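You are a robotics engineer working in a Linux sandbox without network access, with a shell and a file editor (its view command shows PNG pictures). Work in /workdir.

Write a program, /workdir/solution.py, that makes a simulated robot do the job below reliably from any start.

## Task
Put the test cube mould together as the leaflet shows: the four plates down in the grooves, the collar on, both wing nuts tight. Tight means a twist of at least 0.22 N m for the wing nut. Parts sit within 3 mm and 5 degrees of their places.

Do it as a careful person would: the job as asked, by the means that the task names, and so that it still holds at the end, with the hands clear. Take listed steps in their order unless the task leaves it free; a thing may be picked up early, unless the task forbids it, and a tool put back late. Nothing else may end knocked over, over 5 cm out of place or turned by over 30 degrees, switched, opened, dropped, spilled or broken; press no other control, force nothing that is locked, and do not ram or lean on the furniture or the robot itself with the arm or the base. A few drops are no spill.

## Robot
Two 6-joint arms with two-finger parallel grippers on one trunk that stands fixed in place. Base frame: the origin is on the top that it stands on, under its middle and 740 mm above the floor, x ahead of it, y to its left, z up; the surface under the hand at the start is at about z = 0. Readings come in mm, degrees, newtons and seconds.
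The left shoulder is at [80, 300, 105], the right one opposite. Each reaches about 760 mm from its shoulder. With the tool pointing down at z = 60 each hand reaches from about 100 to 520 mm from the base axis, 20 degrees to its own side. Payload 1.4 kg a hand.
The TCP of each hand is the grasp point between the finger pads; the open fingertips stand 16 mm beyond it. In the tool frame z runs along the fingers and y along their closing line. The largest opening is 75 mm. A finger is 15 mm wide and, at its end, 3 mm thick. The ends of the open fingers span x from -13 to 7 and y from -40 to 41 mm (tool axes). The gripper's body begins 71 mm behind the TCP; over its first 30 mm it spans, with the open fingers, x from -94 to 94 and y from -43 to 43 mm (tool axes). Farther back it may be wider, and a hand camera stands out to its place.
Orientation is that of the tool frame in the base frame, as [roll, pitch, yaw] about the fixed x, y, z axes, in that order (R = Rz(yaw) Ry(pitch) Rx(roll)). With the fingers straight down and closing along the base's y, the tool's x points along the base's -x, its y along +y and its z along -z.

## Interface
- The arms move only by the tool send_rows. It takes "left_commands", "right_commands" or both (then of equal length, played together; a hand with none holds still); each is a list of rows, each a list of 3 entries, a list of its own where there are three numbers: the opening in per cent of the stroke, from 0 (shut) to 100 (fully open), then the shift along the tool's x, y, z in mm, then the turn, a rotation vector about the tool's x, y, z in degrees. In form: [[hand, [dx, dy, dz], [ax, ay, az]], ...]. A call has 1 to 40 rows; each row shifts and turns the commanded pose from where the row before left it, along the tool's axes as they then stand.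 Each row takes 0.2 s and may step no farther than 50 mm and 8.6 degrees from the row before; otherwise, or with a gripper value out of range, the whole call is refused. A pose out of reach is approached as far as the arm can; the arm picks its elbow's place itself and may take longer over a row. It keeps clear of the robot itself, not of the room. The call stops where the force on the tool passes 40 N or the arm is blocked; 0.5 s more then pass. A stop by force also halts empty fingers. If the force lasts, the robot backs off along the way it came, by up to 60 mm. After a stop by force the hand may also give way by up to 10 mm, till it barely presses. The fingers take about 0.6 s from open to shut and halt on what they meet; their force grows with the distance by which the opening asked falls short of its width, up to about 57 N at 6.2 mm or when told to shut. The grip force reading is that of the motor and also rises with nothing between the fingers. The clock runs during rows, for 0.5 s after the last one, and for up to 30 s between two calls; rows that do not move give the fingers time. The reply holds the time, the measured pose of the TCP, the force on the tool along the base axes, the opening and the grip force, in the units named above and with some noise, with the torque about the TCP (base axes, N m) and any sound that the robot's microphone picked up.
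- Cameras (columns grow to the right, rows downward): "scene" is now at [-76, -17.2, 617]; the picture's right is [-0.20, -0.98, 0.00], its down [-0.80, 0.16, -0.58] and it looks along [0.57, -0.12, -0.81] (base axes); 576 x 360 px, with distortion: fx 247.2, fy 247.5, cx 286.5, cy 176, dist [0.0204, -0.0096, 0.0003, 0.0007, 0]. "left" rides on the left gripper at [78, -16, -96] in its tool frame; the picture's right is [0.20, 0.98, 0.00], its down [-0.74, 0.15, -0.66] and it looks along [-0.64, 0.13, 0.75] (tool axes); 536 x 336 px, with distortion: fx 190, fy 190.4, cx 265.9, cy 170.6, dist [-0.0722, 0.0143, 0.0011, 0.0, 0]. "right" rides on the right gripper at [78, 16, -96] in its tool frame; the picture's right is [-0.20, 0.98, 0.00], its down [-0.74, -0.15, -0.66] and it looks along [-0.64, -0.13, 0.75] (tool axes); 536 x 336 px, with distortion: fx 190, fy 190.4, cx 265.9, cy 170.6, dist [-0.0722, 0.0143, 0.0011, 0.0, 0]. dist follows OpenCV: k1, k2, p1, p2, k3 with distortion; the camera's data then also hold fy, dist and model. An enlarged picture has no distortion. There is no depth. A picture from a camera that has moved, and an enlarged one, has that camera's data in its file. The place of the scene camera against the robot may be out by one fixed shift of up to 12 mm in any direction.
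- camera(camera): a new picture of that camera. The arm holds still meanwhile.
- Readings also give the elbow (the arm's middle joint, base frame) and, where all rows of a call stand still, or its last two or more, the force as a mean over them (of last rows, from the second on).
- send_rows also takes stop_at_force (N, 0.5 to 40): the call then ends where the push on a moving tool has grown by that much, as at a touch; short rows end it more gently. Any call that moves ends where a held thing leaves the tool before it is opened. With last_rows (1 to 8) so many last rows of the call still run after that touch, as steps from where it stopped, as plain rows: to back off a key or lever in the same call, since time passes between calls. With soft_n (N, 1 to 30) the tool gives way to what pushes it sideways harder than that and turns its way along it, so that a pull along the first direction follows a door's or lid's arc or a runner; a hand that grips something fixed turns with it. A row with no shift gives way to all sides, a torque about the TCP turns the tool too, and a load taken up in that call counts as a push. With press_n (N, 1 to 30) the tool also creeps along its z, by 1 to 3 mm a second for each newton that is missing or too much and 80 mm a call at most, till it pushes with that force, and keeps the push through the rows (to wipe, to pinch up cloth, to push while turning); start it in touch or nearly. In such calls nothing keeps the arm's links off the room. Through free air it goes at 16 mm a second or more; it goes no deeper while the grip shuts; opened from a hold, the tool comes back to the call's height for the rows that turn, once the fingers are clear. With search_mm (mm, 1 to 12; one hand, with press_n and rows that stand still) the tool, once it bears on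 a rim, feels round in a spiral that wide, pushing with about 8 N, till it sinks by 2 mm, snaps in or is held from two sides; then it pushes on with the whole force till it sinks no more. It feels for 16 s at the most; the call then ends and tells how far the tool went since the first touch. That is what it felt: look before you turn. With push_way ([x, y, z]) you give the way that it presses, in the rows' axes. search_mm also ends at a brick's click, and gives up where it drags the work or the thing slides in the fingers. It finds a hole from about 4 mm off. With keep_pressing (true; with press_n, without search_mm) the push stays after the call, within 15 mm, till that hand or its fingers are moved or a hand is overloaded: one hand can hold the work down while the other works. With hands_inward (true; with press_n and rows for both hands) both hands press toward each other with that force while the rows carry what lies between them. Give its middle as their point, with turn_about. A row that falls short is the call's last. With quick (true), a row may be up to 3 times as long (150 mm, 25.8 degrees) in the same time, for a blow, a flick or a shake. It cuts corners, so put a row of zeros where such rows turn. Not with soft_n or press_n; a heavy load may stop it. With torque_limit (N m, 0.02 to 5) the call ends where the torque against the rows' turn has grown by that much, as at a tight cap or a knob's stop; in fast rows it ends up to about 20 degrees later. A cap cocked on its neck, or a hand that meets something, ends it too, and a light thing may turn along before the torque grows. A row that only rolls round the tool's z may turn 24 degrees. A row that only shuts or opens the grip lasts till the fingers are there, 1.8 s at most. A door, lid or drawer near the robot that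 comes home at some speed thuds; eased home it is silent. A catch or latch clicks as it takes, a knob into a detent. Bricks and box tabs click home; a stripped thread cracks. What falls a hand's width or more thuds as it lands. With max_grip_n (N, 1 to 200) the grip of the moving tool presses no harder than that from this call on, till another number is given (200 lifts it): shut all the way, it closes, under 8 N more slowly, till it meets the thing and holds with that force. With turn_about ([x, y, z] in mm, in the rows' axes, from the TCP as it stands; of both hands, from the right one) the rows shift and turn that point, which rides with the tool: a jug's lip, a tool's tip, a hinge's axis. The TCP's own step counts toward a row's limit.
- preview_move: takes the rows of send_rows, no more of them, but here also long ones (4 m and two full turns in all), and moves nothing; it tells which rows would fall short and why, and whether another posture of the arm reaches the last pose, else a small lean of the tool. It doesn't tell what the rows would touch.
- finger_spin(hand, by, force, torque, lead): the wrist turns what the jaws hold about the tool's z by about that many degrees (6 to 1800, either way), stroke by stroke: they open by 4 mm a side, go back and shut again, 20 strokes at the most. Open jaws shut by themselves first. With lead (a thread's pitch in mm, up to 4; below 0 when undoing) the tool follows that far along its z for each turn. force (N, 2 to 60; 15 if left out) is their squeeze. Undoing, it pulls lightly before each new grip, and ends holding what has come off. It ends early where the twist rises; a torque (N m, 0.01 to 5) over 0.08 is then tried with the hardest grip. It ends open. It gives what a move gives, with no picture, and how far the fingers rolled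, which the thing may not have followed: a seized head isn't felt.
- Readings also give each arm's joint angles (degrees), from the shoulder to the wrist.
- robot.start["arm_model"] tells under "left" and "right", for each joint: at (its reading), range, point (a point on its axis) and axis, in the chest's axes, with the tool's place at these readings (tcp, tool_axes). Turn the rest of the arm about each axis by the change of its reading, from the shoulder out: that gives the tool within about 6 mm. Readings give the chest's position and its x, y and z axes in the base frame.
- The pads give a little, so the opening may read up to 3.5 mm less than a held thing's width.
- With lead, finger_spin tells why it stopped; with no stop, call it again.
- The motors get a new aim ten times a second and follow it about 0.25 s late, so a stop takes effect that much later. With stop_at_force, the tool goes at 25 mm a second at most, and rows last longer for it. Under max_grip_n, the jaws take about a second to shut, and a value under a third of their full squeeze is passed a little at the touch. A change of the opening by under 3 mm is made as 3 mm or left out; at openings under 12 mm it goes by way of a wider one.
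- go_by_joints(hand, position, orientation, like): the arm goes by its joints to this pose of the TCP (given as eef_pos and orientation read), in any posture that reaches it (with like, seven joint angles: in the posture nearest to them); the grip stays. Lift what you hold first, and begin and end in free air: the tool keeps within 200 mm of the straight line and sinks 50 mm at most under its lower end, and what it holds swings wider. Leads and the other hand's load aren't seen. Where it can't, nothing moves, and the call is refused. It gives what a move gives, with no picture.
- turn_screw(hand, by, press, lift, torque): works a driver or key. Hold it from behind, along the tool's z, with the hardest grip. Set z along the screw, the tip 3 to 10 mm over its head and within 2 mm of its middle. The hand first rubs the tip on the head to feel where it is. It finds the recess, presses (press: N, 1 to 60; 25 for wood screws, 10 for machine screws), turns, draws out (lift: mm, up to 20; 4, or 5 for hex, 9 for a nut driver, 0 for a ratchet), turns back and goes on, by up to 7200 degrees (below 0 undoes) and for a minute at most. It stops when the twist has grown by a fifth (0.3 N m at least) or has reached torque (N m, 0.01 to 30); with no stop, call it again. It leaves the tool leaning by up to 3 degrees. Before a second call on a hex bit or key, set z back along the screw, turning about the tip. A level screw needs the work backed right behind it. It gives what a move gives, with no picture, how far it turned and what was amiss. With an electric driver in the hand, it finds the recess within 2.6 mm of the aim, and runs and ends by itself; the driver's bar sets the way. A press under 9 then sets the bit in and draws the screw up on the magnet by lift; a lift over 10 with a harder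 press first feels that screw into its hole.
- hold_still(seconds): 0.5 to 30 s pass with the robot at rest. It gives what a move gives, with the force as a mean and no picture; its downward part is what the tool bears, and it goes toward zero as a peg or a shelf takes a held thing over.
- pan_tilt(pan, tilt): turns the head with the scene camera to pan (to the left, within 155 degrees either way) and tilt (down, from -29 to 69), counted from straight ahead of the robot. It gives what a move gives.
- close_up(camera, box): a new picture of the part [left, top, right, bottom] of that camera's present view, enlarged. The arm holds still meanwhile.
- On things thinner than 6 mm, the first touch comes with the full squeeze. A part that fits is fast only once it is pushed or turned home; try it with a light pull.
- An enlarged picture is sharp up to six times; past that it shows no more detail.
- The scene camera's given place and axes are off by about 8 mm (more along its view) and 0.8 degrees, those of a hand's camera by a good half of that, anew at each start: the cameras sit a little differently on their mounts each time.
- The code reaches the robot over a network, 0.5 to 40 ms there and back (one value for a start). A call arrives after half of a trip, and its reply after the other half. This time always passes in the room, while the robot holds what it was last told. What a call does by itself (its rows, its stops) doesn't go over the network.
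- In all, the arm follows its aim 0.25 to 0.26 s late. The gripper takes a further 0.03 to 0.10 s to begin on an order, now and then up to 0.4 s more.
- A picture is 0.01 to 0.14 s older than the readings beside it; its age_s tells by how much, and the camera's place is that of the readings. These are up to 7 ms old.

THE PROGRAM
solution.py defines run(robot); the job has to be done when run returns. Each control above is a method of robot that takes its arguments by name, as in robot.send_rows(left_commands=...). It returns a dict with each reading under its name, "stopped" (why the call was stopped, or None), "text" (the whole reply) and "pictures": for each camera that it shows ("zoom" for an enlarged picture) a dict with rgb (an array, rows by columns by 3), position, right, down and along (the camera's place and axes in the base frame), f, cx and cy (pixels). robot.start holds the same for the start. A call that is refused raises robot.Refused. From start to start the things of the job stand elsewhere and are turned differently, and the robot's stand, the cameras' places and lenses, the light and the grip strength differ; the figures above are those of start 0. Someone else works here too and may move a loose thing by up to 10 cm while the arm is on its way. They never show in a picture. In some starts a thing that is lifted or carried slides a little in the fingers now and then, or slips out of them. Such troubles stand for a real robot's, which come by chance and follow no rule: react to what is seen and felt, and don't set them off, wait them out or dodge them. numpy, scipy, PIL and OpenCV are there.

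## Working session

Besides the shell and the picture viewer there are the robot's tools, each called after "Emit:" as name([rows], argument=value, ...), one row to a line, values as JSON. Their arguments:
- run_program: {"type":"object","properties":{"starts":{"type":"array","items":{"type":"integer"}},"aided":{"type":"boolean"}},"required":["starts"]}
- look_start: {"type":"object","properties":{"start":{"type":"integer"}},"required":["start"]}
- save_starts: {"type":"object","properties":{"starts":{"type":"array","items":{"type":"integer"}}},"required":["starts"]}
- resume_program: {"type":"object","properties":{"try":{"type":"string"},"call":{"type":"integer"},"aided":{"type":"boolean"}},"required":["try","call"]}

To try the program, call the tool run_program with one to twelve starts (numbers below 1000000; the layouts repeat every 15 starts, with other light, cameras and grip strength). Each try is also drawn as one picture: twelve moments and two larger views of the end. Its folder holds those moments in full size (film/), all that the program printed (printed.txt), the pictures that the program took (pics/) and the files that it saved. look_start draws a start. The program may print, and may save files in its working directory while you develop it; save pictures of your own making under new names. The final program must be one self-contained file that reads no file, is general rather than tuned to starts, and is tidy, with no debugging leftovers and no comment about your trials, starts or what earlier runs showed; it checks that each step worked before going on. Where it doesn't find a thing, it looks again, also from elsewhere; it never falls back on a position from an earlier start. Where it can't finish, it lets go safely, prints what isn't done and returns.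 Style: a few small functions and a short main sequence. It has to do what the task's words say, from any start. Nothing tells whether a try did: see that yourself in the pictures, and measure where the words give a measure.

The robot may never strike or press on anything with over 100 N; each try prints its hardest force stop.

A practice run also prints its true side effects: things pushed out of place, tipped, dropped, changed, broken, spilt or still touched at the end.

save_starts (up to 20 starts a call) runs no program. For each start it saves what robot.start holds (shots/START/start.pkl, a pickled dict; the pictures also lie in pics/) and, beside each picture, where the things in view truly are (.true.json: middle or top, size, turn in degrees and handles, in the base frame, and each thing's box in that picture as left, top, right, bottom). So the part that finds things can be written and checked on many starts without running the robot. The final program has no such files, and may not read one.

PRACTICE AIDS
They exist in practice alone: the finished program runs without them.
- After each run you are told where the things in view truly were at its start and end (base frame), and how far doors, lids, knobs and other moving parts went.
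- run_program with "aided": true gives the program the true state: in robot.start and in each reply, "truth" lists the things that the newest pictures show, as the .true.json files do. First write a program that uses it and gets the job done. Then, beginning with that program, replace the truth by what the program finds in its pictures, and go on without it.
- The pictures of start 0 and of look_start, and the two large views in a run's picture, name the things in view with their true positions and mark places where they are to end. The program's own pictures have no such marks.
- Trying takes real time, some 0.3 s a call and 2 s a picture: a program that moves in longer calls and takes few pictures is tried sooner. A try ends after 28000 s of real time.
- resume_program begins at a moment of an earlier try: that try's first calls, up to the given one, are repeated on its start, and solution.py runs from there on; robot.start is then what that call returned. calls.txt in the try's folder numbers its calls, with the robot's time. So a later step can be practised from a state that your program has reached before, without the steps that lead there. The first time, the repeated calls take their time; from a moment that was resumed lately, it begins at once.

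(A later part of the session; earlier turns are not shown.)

```bash
cd /workdir && sed -n 290,543p src/p8_handling.py; cat src/p9_task.py
```

```text
    Each seat takes a part in so many ways round, and the part first meets the mould entry mm above its seat.
    """

    def __init__(self, kind, seats, ways, entry):
        self.kind, self.seats, self.entry = kind, seats, entry
        self.ways = [turn(z=360 * k / ways) for k in range(ways)]

    def astray(self, x, y, end, z=0):
        """The pose against its seat of a part that is shifted, and turned so far that its ends move by end."""
        return shift(x, y, z) @ turn(z=np.degrees(2 * end / self.kind.length))


def held_against(arm, seat):
    return inv(seat) @ arm.tool() @ arm.hold


def sight(bench, arm, place):
    """Measures the held part and the mould in one picture. Gives the pose in which the place shows there."""
    mould, view = bench.mould, look_at_held(bench, arm, 30)
    spread = bench.estimate.expect(arm, mould)[1] + spread_of((1, 1, 1, .2, .2, .3))
    fit = best_fit(view, mould.shape, bench.cover(arm, mould), [mould.T], spread)
    if fit.score < .3:
        bench.check(arm, mould)
        return mould.T @ place
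    return fit.T @ place


def correct_depth(arm, seat, height):
    """A picture hardly tells how far off a small part is. Corrects that by the height at which it bears on the mould."""
    now = held_against(arm, seat)
    ray, leeway = unit(now[:3, 3] - (inv(seat) @ arm.eye())[:3, 3]), 100 / arm.held.kind.length
    along = (height - now[2, 3]) * ray[2] * leeway**2 / ((ray[2] * leeway)**2 + .6**2)
    if abs(along) < 3 * leeway:
        arm.hold = inv(arm.tool()) @ seat @ pose(along * ray) @ now


def leading_end(grasp):
    """The end of a plate toward which the fingers point. Under load the arm gives way to that side, so that end should go in first."""
    return np.sign(grasp.T[0, 2] - .1 * grasp.T[0, 0])


def seating_costs(arm, grasp, fitting, goals):
    """How hard it is to get a part into each of these places with this hold; a plate has to be tipped toward its leading end."""
    tipped = goals @ shift(z=fitting.entry + 8) @ turn(y=11 * leading_end(grasp)) @ grasp.T
    return grasp.seating + (fitting.kind is PLATE) * (arm.slack(arm.solve(tipped)) < 2) * (2 + 14 * abs(grasp.T[0, 2]))


def corner_first(arm, fitting, seat):
    """Feeds a plate into its grooves: one corner goes down between the sides and outward into a groove, then the other end follows."""
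    # row, pitch, how far out that corner is (at the leading end, at the other), how deep, sway along the sides, sway about the upright
    keys = np.array([(0, 11, 21, 21, -4, 0, 0), (1, 11, 21, 21, 5.5, 0, 0), (6, 11, 25, 25, 5.5, 2.5, 0), (35, 11, 29.5, 31, 5.5, 2.5, 0),
                     (41, 7, 30, 32.5, 4.5, 0, 3), (56, 0, 29.5, 32, 4, 0, 4), (74, 0, 27, 29.5, 4.5, 0, 3), (79, 0, 27, 28, 7.5, 0, 0)])
    rows = np.arange(80)
    steps = np.transpose([np.interp(rows, keys[:, 0], key) for key in keys.T[1:]] + [np.sin(rows * np.pi / 4.5)])
    ways = [[shift(end * out[k], sway * wave, fitting.entry - deep) @ turn(z=yaw * wave) @ turn(y=end * pitch) @ shift(x=-27 * end)
             for pitch, *out, deep, sway, yaw, wave in steps] for k, end in enumerate(leading_end(arm.grasp) * np.array((1, -1)))]
    postures = max(arm.solve(seat @ ways @ inv(arm.hold)), key=lambda q: min(arm.slack(q).min(), 0))
    for q in postures[:2]:
        arm.settle(arm.tool(q), 1, 2)
    arm.follow(postures[2:])


def work_down(arm, fitting, seat, until):
    """Sways the held part and lowers it, a few mm at a time, till it is that low or sinks no more. Tells whether it is that low."""
    now, before = held_against(arm, seat)[2, 3], np.inf
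    while until < now < before - 1:
        ways = [fitting.astray(SWAY * np.sin(6 * a) * np.cos(1.2 * a), SWAY * np.sin(6 * a) * np.sin(1.2 * a), SWAY / 2 * np.sin(4 * a), now - .6 * a)
                for a in np.linspace(0, 2 * np.pi, 37)[1:]]
        arm.follow(arm.solve(seat @ ways @ inv(arm.hold)))
        before, now = now, held_against(arm, seat)[2, 3]
    return now <= until


def push_home(arm, fitting, seat):
    """Takes a part that has found its way in all the way down. Tells whether it got there."""
    now = held_against(arm, seat)
    seat = seat @ shift(*now[:2, 3]) @ turn(z=rotvec(now)[2])
    arm.line(seat @ shift(z=-2) @ inv(arm.hold), 3, stop_at_force=25)
    work_down(arm, fitting, seat, 2)
    return held_against(arm, seat)[2, 3] < 4


def insert(bench, arm, fitting, place):
    """Lowers the held part into its place on the mould, aiming a little elsewhere after each miss, and lets go."""
    mould, up, entered = bench.mould, shift(z=fitting.entry + 7), 0
    arm.held.tries[arm, arm.grasp] += 1
    bench.park(bench.other(arm))
    approach(bench, arm, mould, lambda T: T @ place @ shift(z=fitting.entry + HOVER) @ inv(arm.hold), 70, 25)
    look_at_held(bench, arm)
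    for misses in range(9):
        arm.settle(mould.T @ place @ up @ inv(arm.hold), 1.2, 3)
        seat = sight(bench, arm, place) @ fitting.astray(*bench.chance.normal(size=3) * min(misses / 5, 1.2) * (1, 1, .5))
        if fitting.kind is PLATE:
            corner_first(arm, fitting, seat)
        else:
            arm.settle(seat @ shift(z=fitting.entry + 3.5) @ inv(arm.hold), .8, 2)
        inside = work_down(arm, fitting, seat, fitting.entry - 6) and fitting.entry > 0
        entered += inside
        home = inside and (push_home(arm, fitting, seat) or entered > 1)
        if not home:
            seen = sight(bench, arm, place)
            correct_depth(arm, seen, fitting.entry)
            home = norm(held_against(arm, seen)[:3, 3] * (1, 1, .6)) < 1.5
        if home:
            arm.held.sure = fitting.kind is not PLATE or entered < 2
            return release(bench, arm, mould.T @ place, mould)
        arm.withdraw(shift(z=fitting.entry + 8 - held_against(arm, seat)[2, 3]) @ arm.tool())
        if misses % 3 == 2:
            bench.check(arm, mould)
    raise Trouble(f'the {fitting.kind.name} does not go in')


# ---------------------------------------------------------------- planning the moves

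RELAY, HANDOVER, SHOVE = 8, 12, 55  # what these moves cost


@lru_cache(None)
def meetings(kind):
    """For each hold of arm and grasp on a part, the holds of the other arm that leave it room."""
    left, right = ([(apply(g.T, b[:, :3]), b[:, 3]) for g in kind.grasps for b in [hand_balls(hand, g.opening)]] for hand in MIRROR)
    apart = np.array([[(cdist(a, b) - ra[:, None] - rb).min() > 6 for b, rb in right] for a, ra in left])
    return np.block([[apart & False, apart], [apart.T, apart & False]])


def relay_poses(bench, thing):
    """Poses in which the part could be let go on the bench, and poses in which it could be held out to the other hand."""
    tilts = np.c_[bench.chance.normal(0, 25, 99), bench.chance.uniform(-65, 65, 99)]
    airs = spots(bench, thing, poses(0, Rotation.from_euler('yx', tilts, degrees=True)), 3000)
    airs[:, 2, 3] += bench.chance.uniform(50, 130, len(airs))
    between = norm(np.abs(airs[:, :2, 3]) - (60, -300), axis=1) < 560
    return spots(bench, thing, thing.kind.rests, 350 + 50 * len(thing.kind.rests)), airs[between][:400 * (thing.kind in (SIDE, PLATE))]


def plan(bench, thing, fitting, places, relays):
    """The next move on a part's best way to one of the places: the cost of that way, the move, and its arguments.

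    With relays, the way may lead over the bench or through the other hand.
    """
    holds, goals = list(product(bench.arms, thing.kind.grasps)), bench.mould.level @ places
    rests, airs = relay_poses(bench, thing) if relays else (goals[:0], goals[:0])
    targets, a, b = np.r_[goals, rests, airs], len(goals), len(goals) + len(rests)
    lifts = HOVER + np.where(np.arange(len(targets)) < a, fitting.entry, thing.kind.depth)
    put = hold_costs(bench, thing, targets, lifts)
    again = hold_costs(bench, thing, np.reshape([settled(thing, T) for T in rests], rests.shape)) + RELAY + 8 * (1 - rests[:, 2, 2])
    weariness, after = np.array([thing.weariness(*hold) for hold in holds]), np.full(put.shape, np.inf)
    after[:, :a] = weariness[:, None] + [seating_costs(arm, grasp, fitting, goals) for arm, grasp in holds]
    for _ in range(1 + 3 * relays):
        onward = (put + after).min(1)
        taking = put[:, b:] + onward[:, None] + HANDOVER
        after[:, a:b] = (again + onward[:, None]).min(0)
        if len(airs):
            after[:, b:] = [taking[others].min(0, initial=np.inf) for others in meetings(thing.kind)]
    for arm in bench.arms:
        if arm.held is thing:
            k = np.argmin([np.abs(grasp.T - inv(arm.hold))[:3].sum(0) @ (20, 20, 20, 1) + 999 * (other is not arm) for other, grasp in holds])
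            costs = posture_costs(arm, carrying(arm, targets), arm.grasp.opening, bench.obstacles(), lifts) + after[k]
            j = costs.argmin()
            if costs[j] == np.inf:
                return np.inf, put_away, arm
            if j < b:
                return (costs[j], insert, arm, fitting, places[j]) if j < a else (costs[j], set_down, arm, targets[j])
            return costs[j], hand_over, arm, targets[j], holds[np.where(meetings(thing.kind)[k], taking[:, j - b], np.inf).argmin()][1]
    costs = hold_costs(bench, thing, thing.level[None])[:, 0] + weariness + onward
    arm, grasp = holds[costs.argmin()]
    return (costs.min(), pick, arm, thing, grasp) if costs.min() < SHOVE else (SHOVE, shove, thing, onward)


# ---------------------------------------------------------------- turning a nut

PITCH = 1.25
NUT_START = STUD_TOP - 1.5  # where a nut rests on the end of its stud
TIGHT = .45  # N m
NUT_LIFT = 24
TURNING_LEANS = (0, -13, 13, -26, -39, -50)
TURNING_GRASPS = grasps(HUB, TURNING_LEANS, 16, 18) + grasps(WING_TIPS, TURNING_LEANS, NUT_SPAN, 18, 1.5)


def screwed(T, angles):
    return np.array([T @ shift(z=-PITCH * angle / 360) @ turn(z=-angle) for angle in angles])


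def free_turn(arm, T, grasp, obstacles):
    """How far the arm can screw a nut down from T with this grasp."""
    angles = np.arange(0, 226, 7.5)
    tools = screwed(T, angles) @ grasp.T
    good = posture_costs(arm, tools, grasp.opening, obstacles, NUT_LIFT) < 8
    good &= arm.slack(arm.solve(tools)) > 3.5
    return angles[np.logical_and.accumulate(good)].max(initial=0)


def screw(arm, T, angle, step, press):
    """Screws the gripped nut down from T, aiming so many mm deeper. Tells how far it turned, and whether the twist ended that."""
    start = arm.tool()
    angles = np.linspace(0, angle, int(angle / step) + 2)[1:]
    free = arm.follow(arm.solve(shift(z=-press) @ screwed(T, angles) @ inv(T) @ start), torque_limit=TIGHT)
    return (-rotvec(inv(T) @ arm.tool() @ inv(start) @ T)[2] + 45) % 360 - 45, not free


def on_stud(mould, nut, z):
    """The pose of a nut against the mould: turned as it was seen, but straight on its stud, at height z."""
    seen = inv(mould.T) @ nut.T
    return shift(np.sign(seen[0, 3]) * STUD_X, 0, z) @ turn(z=np.degrees(np.arctan2(seen[1, 0], seen[0, 0])))


def look_at_nut(bench, arm, nut):
    """Checks that a nut is on its stud, and about as far down as its turns tell."""
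    mould = bench.mould
    bench.check(arm, mould)
    nut.T = mould.T @ nut.place
    bench.estimate.reset(nut, spread_of((.4, .4, 1.5, 1, 1, 15)), mould)
    bench.check(arm, nut)
    off = (inv(mould.T @ nut.place) @ nut.T)[:3, 3]
    if norm(off[:2]) > 4:
        nut.place = None
        raise Trouble('the nut is off its stud')
    nut.place = on_stud(mould, nut, min(nut.place[2, 3] + off[2] * (abs(off[2]) > 2.5), NUT_START))


def stroke(bench, nut, most, step):
    """Takes hold of a nut on its stud and turns it as far as one grip goes. Tells how far, and whether the twist ended that.

    Till its thread has taken, it is better held by the hub, and pressed on lightly.
    """
    obstacles, T, loose = bench.obstacles(nut), bench.mould.T @ nut.place, nut.place[2, 3] > NUT_START - .4
    options = [(min(free_turn(arm, T, grasp, obstacles), most), arm, grasp) for arm in bench.arms for grasp in TURNING_GRASPS]
    merits = [angle * (1 - .15 * grasp.cost) * (1 - norm(arm.tool()[:2, 3] - T[:2, 3]) / 2000) / (1 + nut.weariness(arm, grasp) / 3)
              / (1 + 1.5 * (loose and grasp.width == NUT_SPAN)) for angle, arm, grasp in options]
    angle, arm, grasp = options[np.argmax(merits)]
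    if not angle:
        raise Trouble('the nut is out of reach')
    nut.tries[arm, grasp] += 1
    bench.park(bench.other(arm))
    arm.grip(grasp.opening)
    reach(bench, arm, shift(z=NUT_LIFT) @ T @ grasp.T)
    look_at_nut(bench, arm, nut)
    T = bench.mould.T @ nut.place
    angle = min(free_turn(arm, T, grasp, obstacles), most)
    if not angle:
        return 0, False
    if not take_hold(arm, grasp, T, NUT_LIFT - 6):
        raise Trouble('the nut was not caught')
    try:
        turned, stuck = screw(arm, T, angle, step, 1 * loose)
        nut.place = screwed(nut.place, [turned])[0]
        if arm.width < grasp.width - 6:
            raise Trouble('the fingers slid off the nut')
    finally:
        back_off(arm, grasp.opening, NUT_LIFT)
    nut.tries[arm, grasp] -= 1
    return turned, stuck


# ---------------------------------------------------------------- the job

FITTINGS = (Fitting(SIDE, [shift(0, -PIN_Y, FLOOR), shift(0, PIN_Y, FLOOR) @ HALF_TURN], 1, PIN_TOP - FLOOR),
            Fitting(PLATE, [shift(x, 0, FLOOR) @ turn(z=90) for x in GROOVES], 2, WALL_TOP - FLOOR),
            Fitting(COLLAR, [shift(z=WALL_TOP)], 2, STUD_TOP - COLLAR_TOP + 7),
            Fitting(NUT, [shift(x, 0, NUT_START) for x in (-STUD_X, STUD_X)], 24, 0))


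def next_move(bench, fitting, seats):
    """Pairs the loose parts with the seats, and plans for the part that has been begun on, or else for the handiest."""
    held = [arm.held for arm in bench.arms if arm.held]
    loose = held + [thing for thing in bench.all(fitting.kind) if thing.place is None]
    places = [[seat @ way for way in fitting.ways] for seat in seats]
    direct = [[plan(bench, thing, fitting, ways, False) for ways in places] for thing in loose]
    costs = np.minimum([[way[0] for way in row] for row in direct], 2 * RELAY)
    i, j = min(zip(*linear_sum_assignment(costs)), key=lambda pair: (pair[0] >= len(held), not loose[pair[0]].tries, costs[pair]))
    return direct[i][j] if costs[i, j] < RELAY + 2 else plan(bench, loose[i], fitting, places[j], True)


def sits_in(bench, thing, fitting, seat):
    """Whether a part was last seen in this seat; for a nut, whether it is on that stud."""
    seen = inv(bench.mould.T @ seat) @ thing.T
    if fitting.kind is NUT:
        return norm(seen[:2, 3]) < 4 and abs(seen[2, 3] + 3) < 8 and seen[2, 2] > .95
    return norm(seen[:3, 3]) < 2.5 and min(norm(rotvec(seen @ way)) for way in fitting.ways) < 3


def run_down(bench, nut):
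    """Turns a nut on toward the collar, but not onto it: one nut alone would lever it up. Tells whether it is there."""
    if nut.place is None:
        nut.place, nut.tries = on_stud(bench.mould, nut, NUT_START), Counter()
    left = (nut.place[2, 3] - COLLAR_TOP - .2) / PITCH * 360
    turned, stuck = stroke(bench, nut, left, 7.5) if left > 30 else (0, False)
    if stuck and left > 1000:
        raise Trouble('the nut jams')
    return stuck or turned > left - 30


def fill(bench, fitting, seats):
    """Makes the next move with the parts of one kind, and strikes off the seat of a part that is home. Tells whether all are."""
    for thing in bench.all(fitting.kind):
        if thing.place is not None:
            thing.T = bench.mould.T @ thing.place
        for k in [k for k, seat in enumerate(seats) if sits_in(bench, thing, fitting, seat)]:
            if fitting.kind is not NUT:
                bench.build_in(thing, seats.pop(k))
            elif run_down(bench, thing):
                del seats[k]
            return not seats
    _, move, *arguments = next_move(bench, fitting, seats)
    move(bench, *arguments)
    return False


def tighten(bench):
    """Gives one of the nuts a part of a turn, taking them in turns. Tells whether both have twice refused to go further."""
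    nuts = bench.all(NUT)
    for nut in nuts:
        if nut.place is None:
            nut.place = on_stud(bench.mould, nut, COLLAR_TOP)
    nut = min(nuts, key=lambda nut: (nut.stalls, -nut.place[2, 3]))
    nut.stalls = nut.stalls + 1 if stroke(bench, nut, 60, 2)[1] else 0
    return all(nut.stalls > 1 for nut in nuts)


def persist(bench, step, *arguments):
    """Repeats a step till it tells that its work is done, and takes the work up again after what goes wrong."""
    failures = 0
    for _ in range(200):
        try:
            for thing in sorted(bench.lost, key=lambda thing: thing is not bench.mould):
                hunt(bench, thing)
            if step(bench, *arguments):
                return
        except bench.mishaps as trouble:
            print('Once more:', trouble)
            recover(bench)
            failures += 1
            if failures > 15:
                break
    raise Trouble('too much has gone wrong')


def clear_hands(bench):
    """Sets down what is still held, and takes both arms up and away."""
    for arm in bench.arms * 3:
        try:
            if arm.held:
                put_away(bench, arm)
            bench.park(arm)
        except bench.mishaps as trouble:
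            print(f'The {arm.hand} hand is not clear yet:', trouble)
            recover(bench)


def run(robot):
    bench = Bench(robot)
    empty = {fitting: list(fitting.seats) for fitting in FITTINGS}
    try:
        bench.survey()
        for fitting, seats in empty.items():
            persist(bench, fill, fitting, seats)
        persist(bench, tighten)
        print('The mould is together and both nuts are tight.')
    except bench.mishaps as trouble:
        undone = [f'{len(seats)} x {fitting.kind.name}' for fitting, seats in empty.items() if seats]
        print(f'Giving up: {trouble}. Not done:', ', '.join(undone + ['tightening the nuts']))
    clear_hands(bench)
```

```bash
cd /workdir && cat src/p4_things.py; sed -n 1,163p src/p1_geometry.py
```

```text
# ---------------------------------------------------------------- the things on the bench

TOUCH = np.array([1.5, 0, 12])  # the point between the pads that takes hold
HALF_TURN = turn(z=180)
NUT_SPAN = 39


class Grasp:
    """A hold on a part: the fingers come down the z of a frame and close along its y, leaning about that line.

    T is the tool's pose in the part's frame, and seating what it costs to put the part in its place so:
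    a camera that hangs low hardly tells where the part is over that place.
    """

    def __init__(self, frame, lean, width, room, cost, seats):
        self.T = frame @ turn(y=180 + lean) @ pose(-TOUCH)
        self.width, self.opening, self.cost = width, min(width + room, 75), cost + abs(lean) / 30
        self.seating = np.inf if not seats else 0 if lean > -45 else -lean / 3


def grasps(frame, leans, width, room, cost=0., seats=False, offset=lambda lean: shift()):
    """Grasps both ways round; offset moves the frame for each lean."""
    return [Grasp(frame @ way @ offset(lean), lean, width, room, cost, seats) for way in (np.eye(4), HALF_TURN) for lean in leans]


def shallow(lean):
    """Keeps the lowest corner of a leaning finger at the same depth."""
    return shift(z=abs(lean) / 12)


def between_sides(lean):
    """Keeps the slanting back of a finger off the mould's side."""
    return shift(-(lean + 26) / 6, 0, max(lean, 0) / 5)


LEANS = (0, -13, 13, -26, 26, -39)
WING_LEANS = np.r_[-143:144:13, -84.5, -71.5, 71.5, 84.5]
WING_TIPS, HUB = shift(z=17) @ turn(z=90), shift(z=9)


def side_grasps():
    """By its faces from the top, and for one that has fallen over, across its height."""
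    across = [shift(x, 0, 25) @ turn(x=roll) @ shift(z=1.5) for x in (-22, 22) for roll in (-90, 90)]
    return grasps(shift(z=29), LEANS, 9, 22, 0, True) + [g for T in across for g in grasps(T, (0, -21, 21), 50, 14, 1, offset=shallow)]


def plate_grasps():
    """By its faces from the top, and for one that has fallen, by its faces or edges from all round."""
    found, middle = grasps(shift(z=37), LEANS, 6, 18, 0, True, between_sides), shift(z=25)
    for angle in (-90, 90, 180):
        found += grasps(middle @ turn(y=angle) @ shift(z=13), (0, -26, 26), 6, 16, 1)
    for width, T in ((55, middle @ turn(z=90)), (50, middle @ turn(x=90) @ turn(y=90))):
        for angle in (0, 180):
            found += grasps(T @ turn(y=angle) @ shift(z=15), (0, -26, 26), width, 11, 2)
            found += grasps(T @ turn(y=angle + 90) @ shift(z=2), (0, -21, 21, -42, 42), width, 11, 1, offset=shallow)
    return found


class Kind:
    """What the parts of one sort have in common.

    count is how many have to be found, depth how far the fingers reach down them, wobble how far
    from level they may seem to rest, rests the poses in which they may be set down, and twin
    the turn about their middle after which they look much the same.
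    """

    def __init__(self, name, count, colour, shape, pattern, holds=(), depth=0, wobble=.2, rests=(np.eye(4),), twin=HALF_TURN):
        self.name, self.count, self.colour, self.shape, self.pattern = name, count, colour, shape, pattern
        self.grasps, self.depth, self.wobble, self.rests = holds, depth, wobble, np.array(rests)
        self.length, self.twin = np.ptp(shape.corners[:, 0]), pose(shape.middle) @ twin @ pose(-shape.middle)


def slope(xs, zs):
    return grid(xs, [0], zs) @ np.array([(1, 0, 0), (0, 1, 0), (0, 150 / 265, 1)]) - (0, 96, 0)


def make_kinds():
    base, side, collar, nut = base_shape(), side_shape(), collar_shape(), nut_shape()
    along, across, page = np.linspace(-90, 90, 25), np.linspace(-24, 24, 7), (15, 90, 170, 250)
    return (
        Kind('base', 1, 'dark', base, Pattern.of('any', base, FLOOR, 6, 8)),
        Kind('side', 2, 'metal', side, Pattern('metal', grid(along, [-1.5, 1.5], [50]), grid(along, [-12, 12], [50]), 3), side_grasps(), 25),
        Kind('rack', 1, 'metal', joined([(RACK_BODY, np.eye(4))] + [(PLATE_SHAPE, T) for T in RACK_SLOTS]), Pattern(
            'brass', grid([-66, -22, 22, 66], across, [36, 52]), np.r_[grid(along, [-50, 50], [44]), grid([-100, 100], across, [44])], 3)),
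        Kind('plate', 0, 'brass', PLATE_SHAPE, None, plate_grasps(), 19, .6, twin=turn(y=90)),
        Kind('collar', 1, 'green', collar, Pattern.of('green', collar, 18, 4, 8),
             grasps(shift(z=8), LEANS, 68, 7, 0, True) + [g for y in (-29.5, 29.5) for g in grasps(shift(0, y, 8), LEANS, 9, 22, 2)], 17),
        Kind('nut', 2, 'metal', nut, Pattern.of('metal', nut, 8, 2.5, 5, shift(0, 12, 8) @ turn(x=90)),
             grasps(WING_TIPS, WING_LEANS, NUT_SPAN, 13, 0, True) + grasps(HUB, LEANS, 16, 16, 1, True), 14, 2,
             [turn(x=tilt) for tilt in (-110, -90, -33, -25, -14, 0, 14, 25, 33, 90, 110)], turn(y=180)),
        Kind('leaflet', 1, 'paper', LEAFLET_SHAPE, Pattern('paper', slope(np.linspace(-195, 195, 14), page), np.r_[
            slope(np.linspace(-195, 195, 10), (-30, 290)), slope((-235, 235), page)], 10)))


BASE, SIDE, RACK, PLATE, COLLAR, NUT, LEAFLET = KINDS = make_kinds()


class Thing:
    def __init__(self, kind, T=np.eye(4)):
        self.kind, self.shape, self.T = kind, kind.shape, T
        self.sure, self.evidence = True, 0  # whether it is known which way round it stands, and how surely
        self.tries = Counter()  # how often each arm has set about it with each grasp
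        self.place, self.stalls = None, 0  # for a nut on its stud: its pose against the mould, and how often running it stalled

    @property
    def middle(self):
        return apply(self.T, self.shape.middle)

    @property
    def level(self):
        """Its pose without a tilt that is small enough to be an error; for a nut that has rolled a little, with level wings."""
        T, x = levelled(self.T, self.middle), self.T[:3, 0]
        if self.kind is NUT and abs(x[2]) < .5:
            return aligned(self.T, x, x * (1, 1, 0), self.middle)
        return T if norm(rotvec(inv(T) @ self.T)) < 3.5 else self.T

    def adjust(self, step):
        self.T = nudge(self.T, step, self.middle)

    def weariness(self, arm, grasp):
        """What speaks against trying the same on it once more."""
        return self.tries[arm, grasp]**2 + sum(n for (tried, _), n in self.tries.items() if tried is arm)**2 / 3

    def resting(self, across, yaw):
        """The covariance of its pose where it rests on something."""
        wobble = self.kind.wobble
        return spread_of((across, across, .3 + wobble / 4, wobble, wobble, yaw)) + spread_of((0, 0, 0, 0, 0, 6 * (self.kind is NUT)), self.T)


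class Estimate:
    """A Kalman filter over the calibrations of the arms and the poses of the things."""
    UNMODELLED = spread_of((.25, .25, .4, .12, .12, .06))

    def __init__(self):
        self.spread, self.slots, self.postures = np.zeros((0, 0)), {}, {}

    def reset(self, member, spread, against=None):
        """Starts afresh on a member with this covariance, which may be one against another member."""
        if member not in self.slots:
            self.slots[member] = len(self.spread) + np.arange(len(spread))
            self.spread = np.pad(self.spread, (0, len(spread)))
        k = self.slots[member]
        self.spread[k] = self.spread[self.slots[against]] if against else 0
        self.spread[:, k] = self.spread[:, self.slots[against]] if against else 0
        self.spread[np.ix_(k, k)] += spread

    def loosen(self, arm):
        k = self.slots[arm][12:]
        self.spread[k, k] += (3 * arm.LOCAL)**2

    def fade(self, arm):
        """Forgets the arm's local offsets as far as it has moved since it last looked."""
        q, k = arm.posture(), self.slots[arm][12:]
        kept = np.exp(-np.square((q - self.postures.get(arm, q)) / 45).sum())
        self.postures[arm] = q
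        arm.calibration[12:] *= kept
        self.spread[k] *= kept
        self.spread[:, k] *= kept
        self.spread[k, k] += (1 - kept**2) * arm.LOCAL**2

    def expect(self, arm, thing):
        """How the pose in which the arm's camera sees the thing depends on the state, and its covariance."""
        H, eye = np.zeros((6, len(self.spread))), arm.eye()
        H[:, self.slots[thing]] = np.eye(6)
        for k, change in zip(self.slots[arm], .01 * np.eye(len(arm.calibration))):
            H[:, k] = difference(eye, arm.eye(change), thing.middle) / .01
        return H, H @ self.spread @ H.T + self.UNMODELLED

    def absorb(self, arm, thing, fit):
        H, S = self.expect(arm, thing)
        gain = self.spread @ H.T @ inv(S)
        self.spread -= gain @ (S - inv(inv(S) + fit.information)) @ gain.T
        for member, k in self.slots.items():
            member.adjust(gain[k] @ fit.drift)


"""Puts the test cube mould together: sides, cross plates, collar, wing nuts.

The hand cameras find every part by fitting its known shape to the edges in close-ups. Each
sighting also refines the arms' calibration. Lengths are in mm, angles in degrees, and poses
are 4 x 4 matrices in the base frame unless their name says otherwise.
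"""
from collections import Counter
from contextlib import suppress
from copy import copy
from functools import cached_property, lru_cache
from itertools import product

import cv2
import numpy as np
from scipy.optimize import linear_sum_assignment
from scipy.sparse.csgraph import dijkstra
from scipy.spatial import Delaunay
from scipy.spatial.distance import cdist
from scipy.spatial.transform import Rotation


class Trouble(Exception):
    """A step did not work out."""


# ---------------------------------------------------------------- geometry

def pose(position=(0, 0, 0), rotation=np.eye(3)):
    T = np.eye(4)
    T[:3, :3], T[:3, 3] = rotation, position
    return T


def shift(x=0, y=0, z=0):
    return pose((x, y, z))


def turn(x=0, y=0, z=0):
    """The pose turned by a rotation vector."""
    return pose(rotation=cv2.Rodrigues(np.radians([x, y, z], dtype=float))[0])


def rotvec(T):
    return np.degrees(Rotation.from_matrix(T[:3, :3]).as_rotvec())


def apply(T, points):
    return np.asarray(points, float) @ np.swapaxes(T[..., :3, :3], -1, -2) + (T[..., None, :3, 3] if T.ndim > 2 else T[:3, 3])


def nudge(T, step, about):
    """T shifted by step[:3] and turned by step[3:] about a point."""
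    return pose(about + step[:3]) @ turn(*step[3:]) @ pose(-about) @ T


def difference(A, B, about):
    """The step with which nudge takes B to A."""
    D = A @ inv(B)
    return np.r_[apply(D, about) - about, rotvec(D)]


def aligned(T, way, goal, about):
    """T turned about a point by the least turn that takes one direction to another."""
    across = np.cross(way, goal)
    return nudge(T, np.r_[0, 0, 0, unit(across) * np.degrees(np.arctan2(norm(across), np.dot(way, goal)))], about)


def levelled(T, about):
    """T turned about a point so that its steepest axis stands exactly upright."""
    axis = T[:3, np.abs(T[2, :3]).argmax()]
    return aligned(T, axis, (0, 0, np.sign(axis[2])), about)


def drawn_back(T, by):
    """One tool pose or many, moved upward by so much, but not along the line on which the fingers close."""
    closing, T = T[..., :3, 1], T.copy()
    T[..., :3, 3] += np.asarray(by)[..., None] * unit((0, 0, 1) - closing * closing[..., 2:])
    return T


def poses(positions, rotations):
    T = np.tile(np.eye(4), (len(rotations), 1, 1))
    T[:, :3, :3], T[:, :3, 3] = rotations.as_matrix(), positions
    return T


def shifts(steps):
    return np.eye(4) + np.pad(steps[..., None], ((0, 0), (0, 1), (3, 0)))


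def facing_anywhere(chance, count):
    return Rotation.from_euler('z', chance.uniform(0, 2 * np.pi, (count, 1)))


def spread_of(sigmas, T=np.eye(4)):
    """The covariance of a step whose six parts have these uncertainties along the axes of T."""
    axes = np.kron(np.eye(2), T[:3, :3])
    return axes @ np.diag(np.square(sigmas)) @ axes.T


def spread_along(way):
    """The covariance of a shift that is uncertain by this vector alone."""
    return np.pad(np.outer(way, way), (0, 3))


def unit(v):
    return v / (norm(v, axis=-1, keepdims=True) + 1e-12)


inv, norm = np.linalg.inv, np.linalg.norm


# ---------------------------------------------------------------- kinematics

MIRROR = {'left': 1, 'right': -1}
LOW = np.array([-148., -88, 2, -88, 2, -118])
HIGH = np.array([173., 118, 175, 88, 178, 118])
JOINT_AXIS = (2, 1, 1, 1, 0, 2)
JOINT_ZERO = np.array([0, 0, 90, 90, 90, 0])
JOINT_PLACE = ((0, 0, 0), (20, 0, 0), (0, 0, 264), (245, 0, 60), (0, 0, -73.9), (0, 0, 0))
TOOL = shift(-44, 0, -166.35) @ turn(y=180)


def joint_signs(hand):
    s = MIRROR[hand]
    return np.array([-s, 1, 1, 1, s, s])


def links(hand, q, height=0):
    """The frames of the six links and of the tool, for one posture or many."""
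    angles = np.radians((q - JOINT_ZERO) * joint_signs(hand))
    frames = [shift(60, 300 * MIRROR[hand], 105 + height)]
    for j, axis in enumerate(JOINT_AXIS):
        T = np.tile(pose(JOINT_PLACE[j]), q.shape[:-1] + (1, 1))
        a, b = (axis + 1) % 3, (axis + 2) % 3
        T[..., a, a] = T[..., b, b] = np.cos(angles[..., j])
        T[..., b, a], T[..., a, b] = np.sin(angles[..., j]), -np.sin(angles[..., j])
        frames.append(frames[-1] @ T)
    return frames[1:] + [frames[-1] @ TOOL]


def forward(hand, q):
    return links(hand, q)[-1]


def inverse(hand, T):
    """The posture for one tool pose or many; NaN where it is too far off."""
    W = shift(-60, -300 * MIRROR[hand], -105) @ T @ inv(TOOL)
    swing = np.arctan2(W[..., 1, 3], W[..., 0, 3])
    c, s = np.cos(swing)[..., None], np.sin(swing)[..., None]
    ahead, across = c * W[..., 0, :] + s * W[..., 1, :], c * W[..., 1, :] - s * W[..., 0, :]
    pitch = np.arctan2(ahead[..., 2], W[..., 2, 2])
    r, z = ahead[..., 3] - 20 + 73.9 * np.sin(pitch), W[..., 2, 3] + 73.9 * np.cos(pitch)
    upper, fore = 264, np.hypot(245, 60)
    with np.errstate(invalid='ignore'):
        bend = np.arccos((r**2 + z**2 - upper**2 - fore**2) / (2 * upper * fore))
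    shoulder = np.arctan2(r, z) - np.arctan2(fore * np.sin(bend), upper + fore * np.cos(bend))
    elbow = bend - np.arctan2(245, 60)
    roll, spin = -np.arcsin(np.clip(across[..., 2], -1, 1)), np.arctan2(across[..., 0], across[..., 1])
    angles = np.stack([swing, shoulder, elbow, pitch - shoulder - elbow, roll, spin], -1)
    return np.degrees(angles) * joint_signs(hand) + JOINT_ZERO
```

```bash
cd /workdir && sed -n 85,160p src/p2_shapes.py; cat exp/res.py; cat tmp/opt.py; cat exp/debug.py; ls runs | tail -40
```

```text
        near, far = self.heights(points) - margin, self.heights(eye) - margin
        cross = near / (near - far + 1e-9)
        enter, leave = np.where(near > 0, np.where(far > 0, 2, cross), 0), np.where(far > 0, cross, 1)
        return (np.maximum.reduceat(enter, self.first, 1) < np.minimum.reduceat(leave, self.first, 1)).any(1)

    def visible(self, eye):
        """The indices of the edge points that show from the eye."""
        a, b = ((eye - self.points) * self.normals).sum(2) > 0
        k = np.flatnonzero((self.sharp & (a | b)) | (a != b))
        return k[~self.hides(self.points[k], eye)]


def joined(placed):
    """One shape out of (shape, pose) pairs."""
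    return Shape([apply(T, s) for shape, T in placed for s in shape.solids],
                 [apply(T, r) for shape, T in placed for r in shape.rims])


FLOOR, WALL_TOP, COLLAR_TOP, STUD_TOP, PIN_TOP = 8, 58, 78, 87, 25
STUD_X, PIN_X, PIN_Y, GROOVES = 120, 103, 29.5, (-84, -28, 28, 84)


def base_shape():
    corners = ((1, 1), (-1, 1), (-1, -1), (1, -1))
    outline = np.concatenate([arc(129 * a, 47.2 * b, 8.6, 90 * k, 90 * k + 90, 5) for k, (a, b) in enumerate(corners)])
    pins = both([prism(arc(PIN_X, PIN_Y, 2.9), FLOOR, PIN_TOP - .4, arc(PIN_X, PIN_Y, 1.8))], 1)
    return Shape([prism(outline, 1.8, FLOOR)] + both(pins + [prism(arc(STUD_X, 0, 3.8), FLOOR, STUD_TOP)]))


def side_shape():
    """Stands along x with its grooves toward +y."""
    ends = [-94] + [x + d for x in GROOVES for d in (-3.3, 3.3)] + [94]
    lands = [block(a, b, 1.5, 4.5, .4, 49.8) for a, b in zip(ends[::2], ends[1::2])]
    eye = prism(np.r_[[(93.7, -9.5)], arc(PIN_X, 0, 9.5, -90, 90, 9), [(93.7, 9.5)]], .4, 8)
    return Shape([block(-94, 94, -4.5, 1.5, .4, 49.8)] + lands + both([eye]),
                 [level(arc(x, 0, 3.55), 8) for x in (-PIN_X, PIN_X)], 1.5)


def collar_shape():
    ear = prism(np.r_[[(94, -20.3)], arc(STUD_X, 0, 12.9, -68, 68, 9), [(94, 20.3)]], 12.8, 19.7)
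    return Shape(both([block(-94, 94, 25, 33.8, .8, 19.7)], 1) + both([block(81.3, 94, -25, 25, .8, 19.7), ear]),
                 [level(arc(x, 0, 4.35), 19.7) for x in (-STUD_X, STUD_X)])


def nut_shape():
    """Stands on its hub with the wings along x."""
    wing = [(6.7, 1.7), (14.1, 4.7), (19.5, 13.5), (19.5, 20.6), (16, 23.7), (10.9, 22.6), (6.7, 11.5)]
    return Shape([prism(arc(0, 0, 8), 0, 10.7, arc(0, 0, 7.5))] + both([prism(wing, -1.3, 1.3)[..., [0, 2, 1]]]),
                 [level(arc(0, 0, 5.2), 10.7), level(arc(0, 0, 5.2), 0)[::-1]], .8)


def finger_solids(opening):
    """Both fingers in the tool frame, in three sections from the tips back."""
    cuts = [level(rectangle(back, 7.1, opening / 2 + gap, opening / 2 + gap + thick), z) for z, back, gap, thick in
            ((16, -4.5, -.1, 3), (-10.9, -28.8, .75, 6.9), (-35, -50, 2.3, 15.2), (-66, -94, 3, 33))]
    return both([np.array(pair) for pair in zip(cuts, cuts[1:])], 1)


@lru_cache(None)
def hand_shape(opening):
    return Shape(finger_solids(opening) + [block(-94, 6, -50, 50, -100, -62)], spacing=99)


PLATE_SHAPE = Shape([block(-27.4, 27.4, -2.9, 2.9, 5, 49.9),
                     prism(rectangle(-26.8, 26.8, -2.3, 2.3), .1, 5, rectangle(-27.4, 27.4, -2.9, 2.9))], spacing=1)
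POSTS = Shape(base_shape().solids[1:], spacing=99)
RACK_SLOTS = [shift(x, 0, 4) @ turn(z=90) for x in (-66, -22, 22, 66)]
RACK_BODY = Shape([block(-85, 85, -22, 22, 0, 3.8)] + both([block(85, 106.5, -11.5, 11.5, 0, 1)] + [
    block(x, x + 7, -22, 22, 3.8, 17.6) for x in (10.4, 26.6, 54.4, 70.6)]))
LEAFLET_SHAPE = Shape([prism([(-96, 0), (-95, 0), (55, 264), (54, 265)], -210, 210)[..., [2, 0, 1]]], spacing=8)
UPPER_ARM = Shape([block(-40, 40, -45, 45, -60, 290)], spacing=99)
FOREARM = Shape([block(-30, 290, -45, 45, -30, 100)], spacing=99)
TRUNK = Shape([prism(arc(0, 0, 55), 0, 70), prism(arc(0, 0, 28), 60, 640, arc(-130, 0, 28))]
              + both([block(20, 100, 195, 405, 0, 5), prism(arc(60, 300, 48), 0, 140)], 1), spacing=99)


# resume cases, keyed on the robot's time: state file, kind lost, its place before, where it fell
CASES = {293: ('025_start5/states/0100_side1.pkl', 'side', (442, 669), (274, 288)),
         420: ('025_start11/states/0156_plate4.pkl', 'plate', (238, -120), (400, 0)),
         }
def _prepare(robot, bench):
    for a in bench.arms:
        a.take(robot.start); a.aim, a.in_step = a.read_pose, False; a.opening = a.width
    _, name, was, fell = _case(robot)
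    if name:
        t = min((t for t in bench.things if t.kind.name == name), key=lambda t: norm(t.middle[:2] - was))
        t.T = shift(*(fell - t.middle[:2])) @ t.T; bench.lose(t); t.tries[None, None] = 0
def _case(robot): return CASES[min(CASES, key=lambda t: abs(t - robot.start['time']))]
RESUME = lambda robot: '/workdir/runs/' + _case(robot)[0]
TIME_CAP=1900


# ---------------------------------------------------------------- DEBUG LAYER (practice only)
import time as _time, pickle as _pickle, os as _os, traceback as _tb, io as _io, builtins as _bi
np.set_printoptions(precision=1, suppress=True, linewidth=200)
_LOG = open('dbg.txt', 'w'); _N = [0]; _CALLS = [0]; _T = [0.]
_os.makedirs('fits', exist_ok=True); _os.makedirs('states', exist_ok=True)
def dbg(*a):
    _bi.print(f'[{_CALLS[0]} t{_T[0]:.0f}]', *a, file=_LOG, flush=True)
def print(*a):
    dbg('PRINT', *a)
    if isinstance(a[-1], ValueError): dbg('Traceback', ''.join(_tb.format_exception(a[-1])))
    if not str(a[0]).startswith('Once'): _bi.print(*a)
def fmt(T):
    r = Rotation.from_matrix(T[:3, :3]).as_euler('xyz', degrees=True)
    return f'({T[0,3]:.1f},{T[1,3]:.1f},{T[2,3]:.1f}|{r[0]:.1f},{r[1]:.1f},{r[2]:.1f})'
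def draw(view, shape, T, others, im=None, colour=(255, 0, 255)):
    if im is None: im = cv2.resize(view.rgb, None, fx=2, fy=2, interpolation=cv2.INTER_CUBIC)
    for u, v in view.project(apply(T, shape.points[seen_edges(view, shape, T, others)])) * 2 + .5:
        cv2.circle(im, (int(u * 8), int(v * 8)), 6, colour, -1, cv2.LINE_AA, 3)
    return im
_best_fit = best_fit; _LASTVIEW = [None, None]
def best_fit(view, shape, others, guesses, spread, *a, **k):
    t0 = _time.time(); fit = _best_fit(view, shape, others, guesses, spread, *a, **k); _N[0] += 1
    name = next((kind.name for kind in KINDS if kind.shape is shape), 'mould' if len(shape.solids) > 7 else 'jaws')
    dbg(f'fit#{_N[0]} {name} sc={fit.score:.2f} su={fit.surprise:.0f} {fmt(fit.T)} d={getattr(fit, "drift", None)} sig={np.sqrt(np.diag(spread))} {_time.time()-t0:.1f}s')
    _pickle.dump(dict(views=[dict(rgb=cv2.imencode('.jpg', v.rgb, [1, 95, cv2.IMWRITE_JPEG_SAMPLING_FACTOR, cv2.IMWRITE_JPEG_SAMPLING_FACTOR_444])[1], f=v.f, cx=v.centre[0], cy=v.centre[1], T=v.T, own=[(s.solids, T) for s, T in v.own]) for v in [view]],
                      shape=([np.float32(s) for s in shape.solids], shape.rims, name), others=[([np.float32(x) for x in s.solids], T) for s, T in others], guesses=guesses, spread=spread, a=a, k=k, T=fit.T), open(f'fits/{_N[0]:03d}.pkl', 'wb'))
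    return fit
def _wrap(cls, name, show):
    f = getattr(cls, name)
    def g(self, *a, **k):
        r = f(self, *a, **k)
        s = show(self, r, *a, **k)
        if s: dbg(s)
        return r
    setattr(cls, name, g)
_wrap(Arm, 'find_fingers', lambda s, r: f'fingers {s.hand} {r} {s.mount_error}')
_wrap(Arm, 'swing', lambda s, r, c: f'swing {s.hand} n={len(c)} to {c[-1]} miss {s.posture() - c[-1]}')
_wrap(Arm, 'settle', lambda s, r, T, *a, **k: f'settle {s.hand} {fmt(T)} miss {difference(s.tool(), T, apply(T, TOUCH))}')
_wrap(Arm, 'line', lambda s, r, T, *a, **k: f'  line {s.hand} {k or ""} miss {difference(s.tool(), T, apply(T, TOUCH))} F={np.array(_LAST[0].get(s.hand + "_ft_force"))} w={s.width} {s.stopped or ""}')
_wrap(Arm, 'grip', lambda s, r, o: f'grip {s.hand} {o} -> {s.width} force {_LAST[0].get(s.hand + "_gripper_force")}')
_wrap(Bench, 'candidates', lambda s, r, arm, view, kind, *a: f'cand {kind.name} ' + ' '.join(fmt(T) for T in r[:4]) if r else '')
_wrap(Bench, 'survey', lambda s, r: 'SURVEY ' + ' '.join(f'{t.kind.name}{t.middle.round()}' for t in s.things))
def _show(a):
    return fmt(a) if isinstance(a, np.ndarray) and a.shape == (4, 4) else a.hand if isinstance(a, Arm) else f'{a.kind.name}{fmt(a.T)}' if isinstance(a, Thing) else \
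        next((f'g{k.grasps.index(a)}' for k in KINDS if a in k.grasps), 'g?') if isinstance(a, Grasp) else f'{a:.1f}' if isinstance(a, float) else getattr(a, '__name__', '')
_next_move = next_move
def next_move(*a):
    t0 = _time.time(); r = _next_move(*a); dbg('PLAN', *map(_show, r), f'{_time.time()-t0:.1f}s'); return r
def _trace(name):
    f = globals()[name]
    def g(*a, **k):
        dbg(name.upper(), *map(_show, a)); t0 = _time.time(); r = f(*a, **k)
        if name in ('hunt', 'inspect', 'face', 'rummage'): dbg(name, 'gives', f'{r[0].score:.2f} {fmt(r[0].T)}' if isinstance(r, tuple) else _show(r), f'{_time.time()-t0:.1f}s')
        return r
    g.__name__ = name; globals()[name] = g
for _n in ('hunt', 'release', 'put_away'): _trace(_n)
_traces = traces
def traces(*a): r = _traces(*a); dbg('traces', a[1].hand, *[c[0, :2].round() for c in r][:12]); return r
_verdict = Inquest.verdict
def verdict(self, twin):
    t0 = _time.time(); r = _verdict(self, twin); _N[0] += 1
    dbg(f'VERDICT#{_N[0]} at {self.centres[0]} merit {r[0]:.2f} score {r[1].score:.2f} {fmt(r[1].T)} mid {apply(r[1].T, self.shape.middle)} {_time.time()-t0:.1f}s')
    _pickle.dump(dict(views=[dict(rgb=cv2.imencode('.jpg', v.rgb, [1, 95, cv2.IMWRITE_JPEG_SAMPLING_FACTOR, cv2.IMWRITE_JPEG_SAMPLING_FACTOR_444])[1], f=v.f, cx=v.centre[0], cy=v.centre[1], T=v.T, own=[(s.solids, T) for s, T in v.own], like=np.int8(t.likeness * 100)) for t in self.testimonies for v in [t.view]],
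                      shape=([], [], next(k.name for k in KINDS if k.shape is self.shape)), others=[([np.float32(x) for x in s.solids], T) for s, T in self.others], centres=self.centres, T=r[1].T), open(f'fits/{_N[0]:03d}.pkl', 'wb'))
    return r
Inquest.verdict = verdict
_corner_first = corner_first
def corner_first(arm, fitting, seat):
    f = arm.follow
    def g(q, **k):
        if len(q) < 70 or not SPLIT: return f(q, **k)
        tr = []
        for a, b in zip(SPLIT, SPLIT[1:]):
            r = f(q[a:b], rest=0, **k); tr.append(np.r_[six(held_against(arm, seat)), np.array(_LAST[0].get(arm.hand + '_ft_force')) @ seat[:3, :3]])
        dbg('corner trace\n', np.array(tr)); return r
    arm.follow = g
    try: _corner_first(arm, fitting, seat)
    finally: del arm.follow
    dbg('CORNER', six(held_against(arm, seat)) - (0, 0, fitting.entry, 0, 0, 0))
SPLIT = (0, 38, 78)
_Trouble_init = Trouble.__init__
def _ti(self, *a): dbg('TROUBLE', *a); _Trouble_init(self, *a)
Trouble.__init__ = _ti
_look_at_held = look_at_held
def look_at_held(bench, arm, *a, **k):
    h = arm.hold; r = _look_at_held(bench, arm, *a, **k); dbg('held moved', difference(arm.hold, h, TOUCH), 'w', arm.width); return r
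def six(P): return np.r_[P[:3, 3], rotvec(P)]
_work_down = work_down
def work_down(arm, fitting, seat, until):
    f = arm.follow; tr = []
    def show(): tr.append(six(held_against(arm, seat)) - (0, 0, fitting.entry, 0, 0, 0))
    def g(*a, **k): r = f(*a, **k); show(); return r
    show(); arm.follow = g
    try: r = _work_down(arm, fitting, seat, until)
    finally: del arm.follow
    dbg(f'WORK {fitting.kind.name} to {until} {r} z={np.array(tr)[:, 2]} first={tr[0]} last={tr[-1]}'); return r
_sight = sight
def sight(bench, arm, place):
    r = _sight(bench, arm, place); dbg('SIGHT', six(held_against(arm, r)), 'ekf', six(held_against(arm, bench.mould.T @ place))); return r
_correct_depth = correct_depth
def correct_depth(arm, seat, height):
    _correct_depth(arm, seat, height); dbg('DEPTH', six(held_against(arm, seat)))
_look_at_nut = look_at_nut
def look_at_nut(bench, arm, nut):
    p = nut.place; _look_at_nut(bench, arm, nut); dbg(f'NUT {p[0, 3]:.0f} gap {p[2, 3] - 78:.2f} off', six(inv(bench.mould.T @ p) @ nut.T), _TRUTH[0])
_screw = screw
def screw(arm, T, angle, step, limit):
    tw = lambda: _LAST[0].get(arm.hand + '_ft_torque'); t = tw(); z = arm.tool()[2, 3]; r = _screw(arm, T, angle, step, limit)
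    dbg(f'SCREW {arm.hand} {fmt(T)} want {angle} step {step} -> {r[0]:.1f} {r[1]} twist {t} -> {tw()} dz {arm.tool()[2, 3] - z:.1f} w {arm.width} F={np.array(_LAST[0].get(arm.hand + "_ft_force"))}'); return r
_notches = notches
def notches(*a): r = _notches(*a); dbg(f'notch {r:.2f}'); return r
_OBS = []
_absorb = Estimate.absorb
def absorb(self, arm, thing, fit):
    _OBS.append(dict(n=_N[0], hand=arm.hand, read=arm.read_pose, mount=pose(arm.mount_error) @ arm.mount, eye=arm.eye(), T=fit.T, info=fit.information, kind=thing.kind.name, id=id(thing), cal=arm.calibration.copy(),
                     about=apply(fit.T, thing.shape.middle), score=fit.score, held=arm.held and arm.held.kind.name, way=arm.way))
    _pickle.dump(_OBS, open('obs.pkl', 'wb')); _absorb(self, arm, thing, fit)
Estimate.absorb = absorb
TIME_CAP = 4200; _LAST = [{}]; _TRUTH = ['']
class _Robot:
    def __init__(self, robot): self._r, self.start, self.Refused = robot, robot.start, robot.Refused
    def __getattr__(self, name):
        def call(**k):
            _CALLS[0] += 1
            if _T[0] > TIME_CAP: raise RuntimeError('time cap')
            try: r = getattr(self._r, name)(**k)
            except self.Refused as e:
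                dbg('REFUSED', name, e); raise
            if r.get('truth'): _TRUTH[0] = [(t['name'][:4], t['centre'][2], t['yaw']) for t in r['truth'] if ('nut' in t['name'] or 'collar' in t['name']) and t['centre'][2] > 30]
            if 'time' in r: _T[0] = r['time']; _LAST[0] = r
            if r.get('stopped'): dbg('STOPPED', name, r['stopped'])
            extra = [l for l in r['text'].split('\n') if l and not l.startswith(('time:', 'left_', 'right_', 'chest', 'head')) and 'joints allow' not in l and l != r.get('stopped')]
            if name != 'close_up' and extra: dbg('   text:', name, ' | '.join(extra)[:300])
            return r
        return call
_Bench_init = Bench.__init__; _B = []
def _init(self, robot): _B.append(self); _Bench_init(self, robot)
Bench.__init__ = _init
# ---- saved states, for resume_program
def _named():
    d = {c.__name__: c for c in (Arm, Bench, Thing, Estimate, Shape)}
    d.update({f'turning{i}': g for i, g in enumerate(TURNING_GRASPS)})
    for kind in KINDS:
        d['kind' + kind.name] = kind; d['shape' + kind.name] = kind.shape
        d.update({f'grasp{kind.name}{i}': g for i, g in enumerate(kind.grasps)})
    return d
class _P(_pickle.Pickler):
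    def persistent_id(self, o):
        if isinstance(o, _Robot) or _B and o is _B[0].mishaps: return 'robot'
        if callable(o) and getattr(o, '__name__', '') == 'g': return 'robot'
        if isinstance(o, np.ndarray) and o.dtype == np.uint8 and o.ndim == 3: return ('rgb', o.shape)
        return self.ids.get(id(o))
class _U(_pickle.Unpickler):
    def persistent_load(self, k): return np.zeros(k[1], np.uint8) if isinstance(k, tuple) else self.names[k]
def _save(bench, name, seats, tag=''):
    with open(f'states/{_CALLS[0]:04d}_{name}{len(seats)}{tag}.pkl', 'wb') as f:
        p = _P(f); p.ids = {id(v): k for k, v in _named().items()}; p.dump((bench, name, seats, _N[0], _CALLS[0]))
_fill, _tighten = fill, tighten
def fill(bench, fitting, seats):
    _save(bench, fitting.kind.name, seats)
    n = len(seats); r = _fill(bench, fitting, seats)
    if len(seats) < n: dbg('HOME', fitting.kind.name)
    return r
def tighten(bench):
    _save(bench, 'tighten', []); return _tighten(bench)
_hunt = hunt
def hunt(bench, thing):
    _save(bench, _STAGE[0], _STAGE[1], 'R'); _hunt(bench, thing)
_touch_down = touch_down
def touch_down(arm, T, *a):
    r = _touch_down(arm, T, *a); dbg('TOUCH aim', r[2, 3] - T[2, 3], 'at', round(arm.tool()[2, 3] - T[2, 3], 1)); return r
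_persist = persist; _STAGE = ['', []]
def persist(bench, step, *a):
    _STAGE[:] = (a[0].kind.name, a[1]) if a else ('tighten', []); _persist(bench, step, *a)
def _resume(robot, path):
    u = _U(open(path(robot), 'rb')); u.names = dict(_named(), robot=robot)
    bench, name, left, _N[0], _CALLS[0] = u.load(); _B.append(bench)
    if 'built' not in bench.__dict__:
        upto = [f.kind.name for f in FITTINGS].index(name)
        bench.built = [('metal', POSTS, np.eye(4))] + [(f.kind.colour, f.kind.shape, s) for k, f in enumerate(FITTINGS[:min(upto + 1, 3)]) for s in f.seats
                                                       if k < upto or not any(np.allclose(s, l) for l in left)]
    for a in bench.arms:
        for k, v in dict(in_step=True, slipped=None, angles=inverse(a.hand, a.read_pose)).items(): a.__dict__.setdefault(k, v)
        a.read(a.read_pose)
    for t in bench.things + bench.lost + [a.held for a in bench.arms if a.held]:
        for k, v in Thing(t.kind).__dict__.items(): t.__dict__.setdefault(k, v)
        if not isinstance(t.tries, Counter): t.tries = Counter()
    bench.robot = robot; bench.mishaps = Trouble, robot.Refused, ValueError
    if '_prepare' in globals(): _prepare(robot, bench)
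    names = [f.kind.name for f in FITTINGS] + ['tighten']
    try:
        for fitting in FITTINGS[names.index(name):]:
            persist(bench, fill, fitting, left if fitting.kind.name == name else list(fitting.seats))
            if fitting.kind.name in globals().get('STOP_AFTER', ()): raise Trouble('end of test')
        persist(bench, tighten); print('done')
    except Trouble as t: print('Giving up:', t)
    clear_hands(bench)
_run = run
def run(robot):
    t0 = _time.time()
    try: _resume(_Robot(robot), RESUME) if 'RESUME' in globals() else _run(_Robot(robot))
    except Exception:
        dbg(_tb.format_exc()); _bi.print(_tb.format_exc().split('\n')[-2])
    for t in _B[0].things: dbg('thing', t.kind.name, t.middle, fmt(t.T))
    for a in _B[0].arms: dbg('cal', a.hand, a.calibration, 'gap', a.friction * 10)
    dbg(f'real {_time.time()-t0:.0f}s')
_best_shove = best_shove
def best_shove(*a):
    r = _best_shove(*a); dbg('SHOVE', r[0].hand, fmt(r[1]), r[2]); return r
_roll_level = roll_level
def roll_level(arm): dbg('ROLL_LEVEL'); _roll_level(arm)
033_start99
034_start104
034_start113
034_start114
034_start71
034_start77
034_start78
034_start79
034_start85
034_start88
034_start90
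034_start91
034_start95
035_start71
036_start100
036_start105
036_start106
036_start128
036_start35
036_start72
036_start81
036_start82
036_start86
036_start92
036_start93
036_start94
037_start101
037_start103
037_start107
037_start108
037_start109
037_start110
037_start119
037_start120
037_start129
037_start87
037_start96
037_start97
038_start120
038_start129
```

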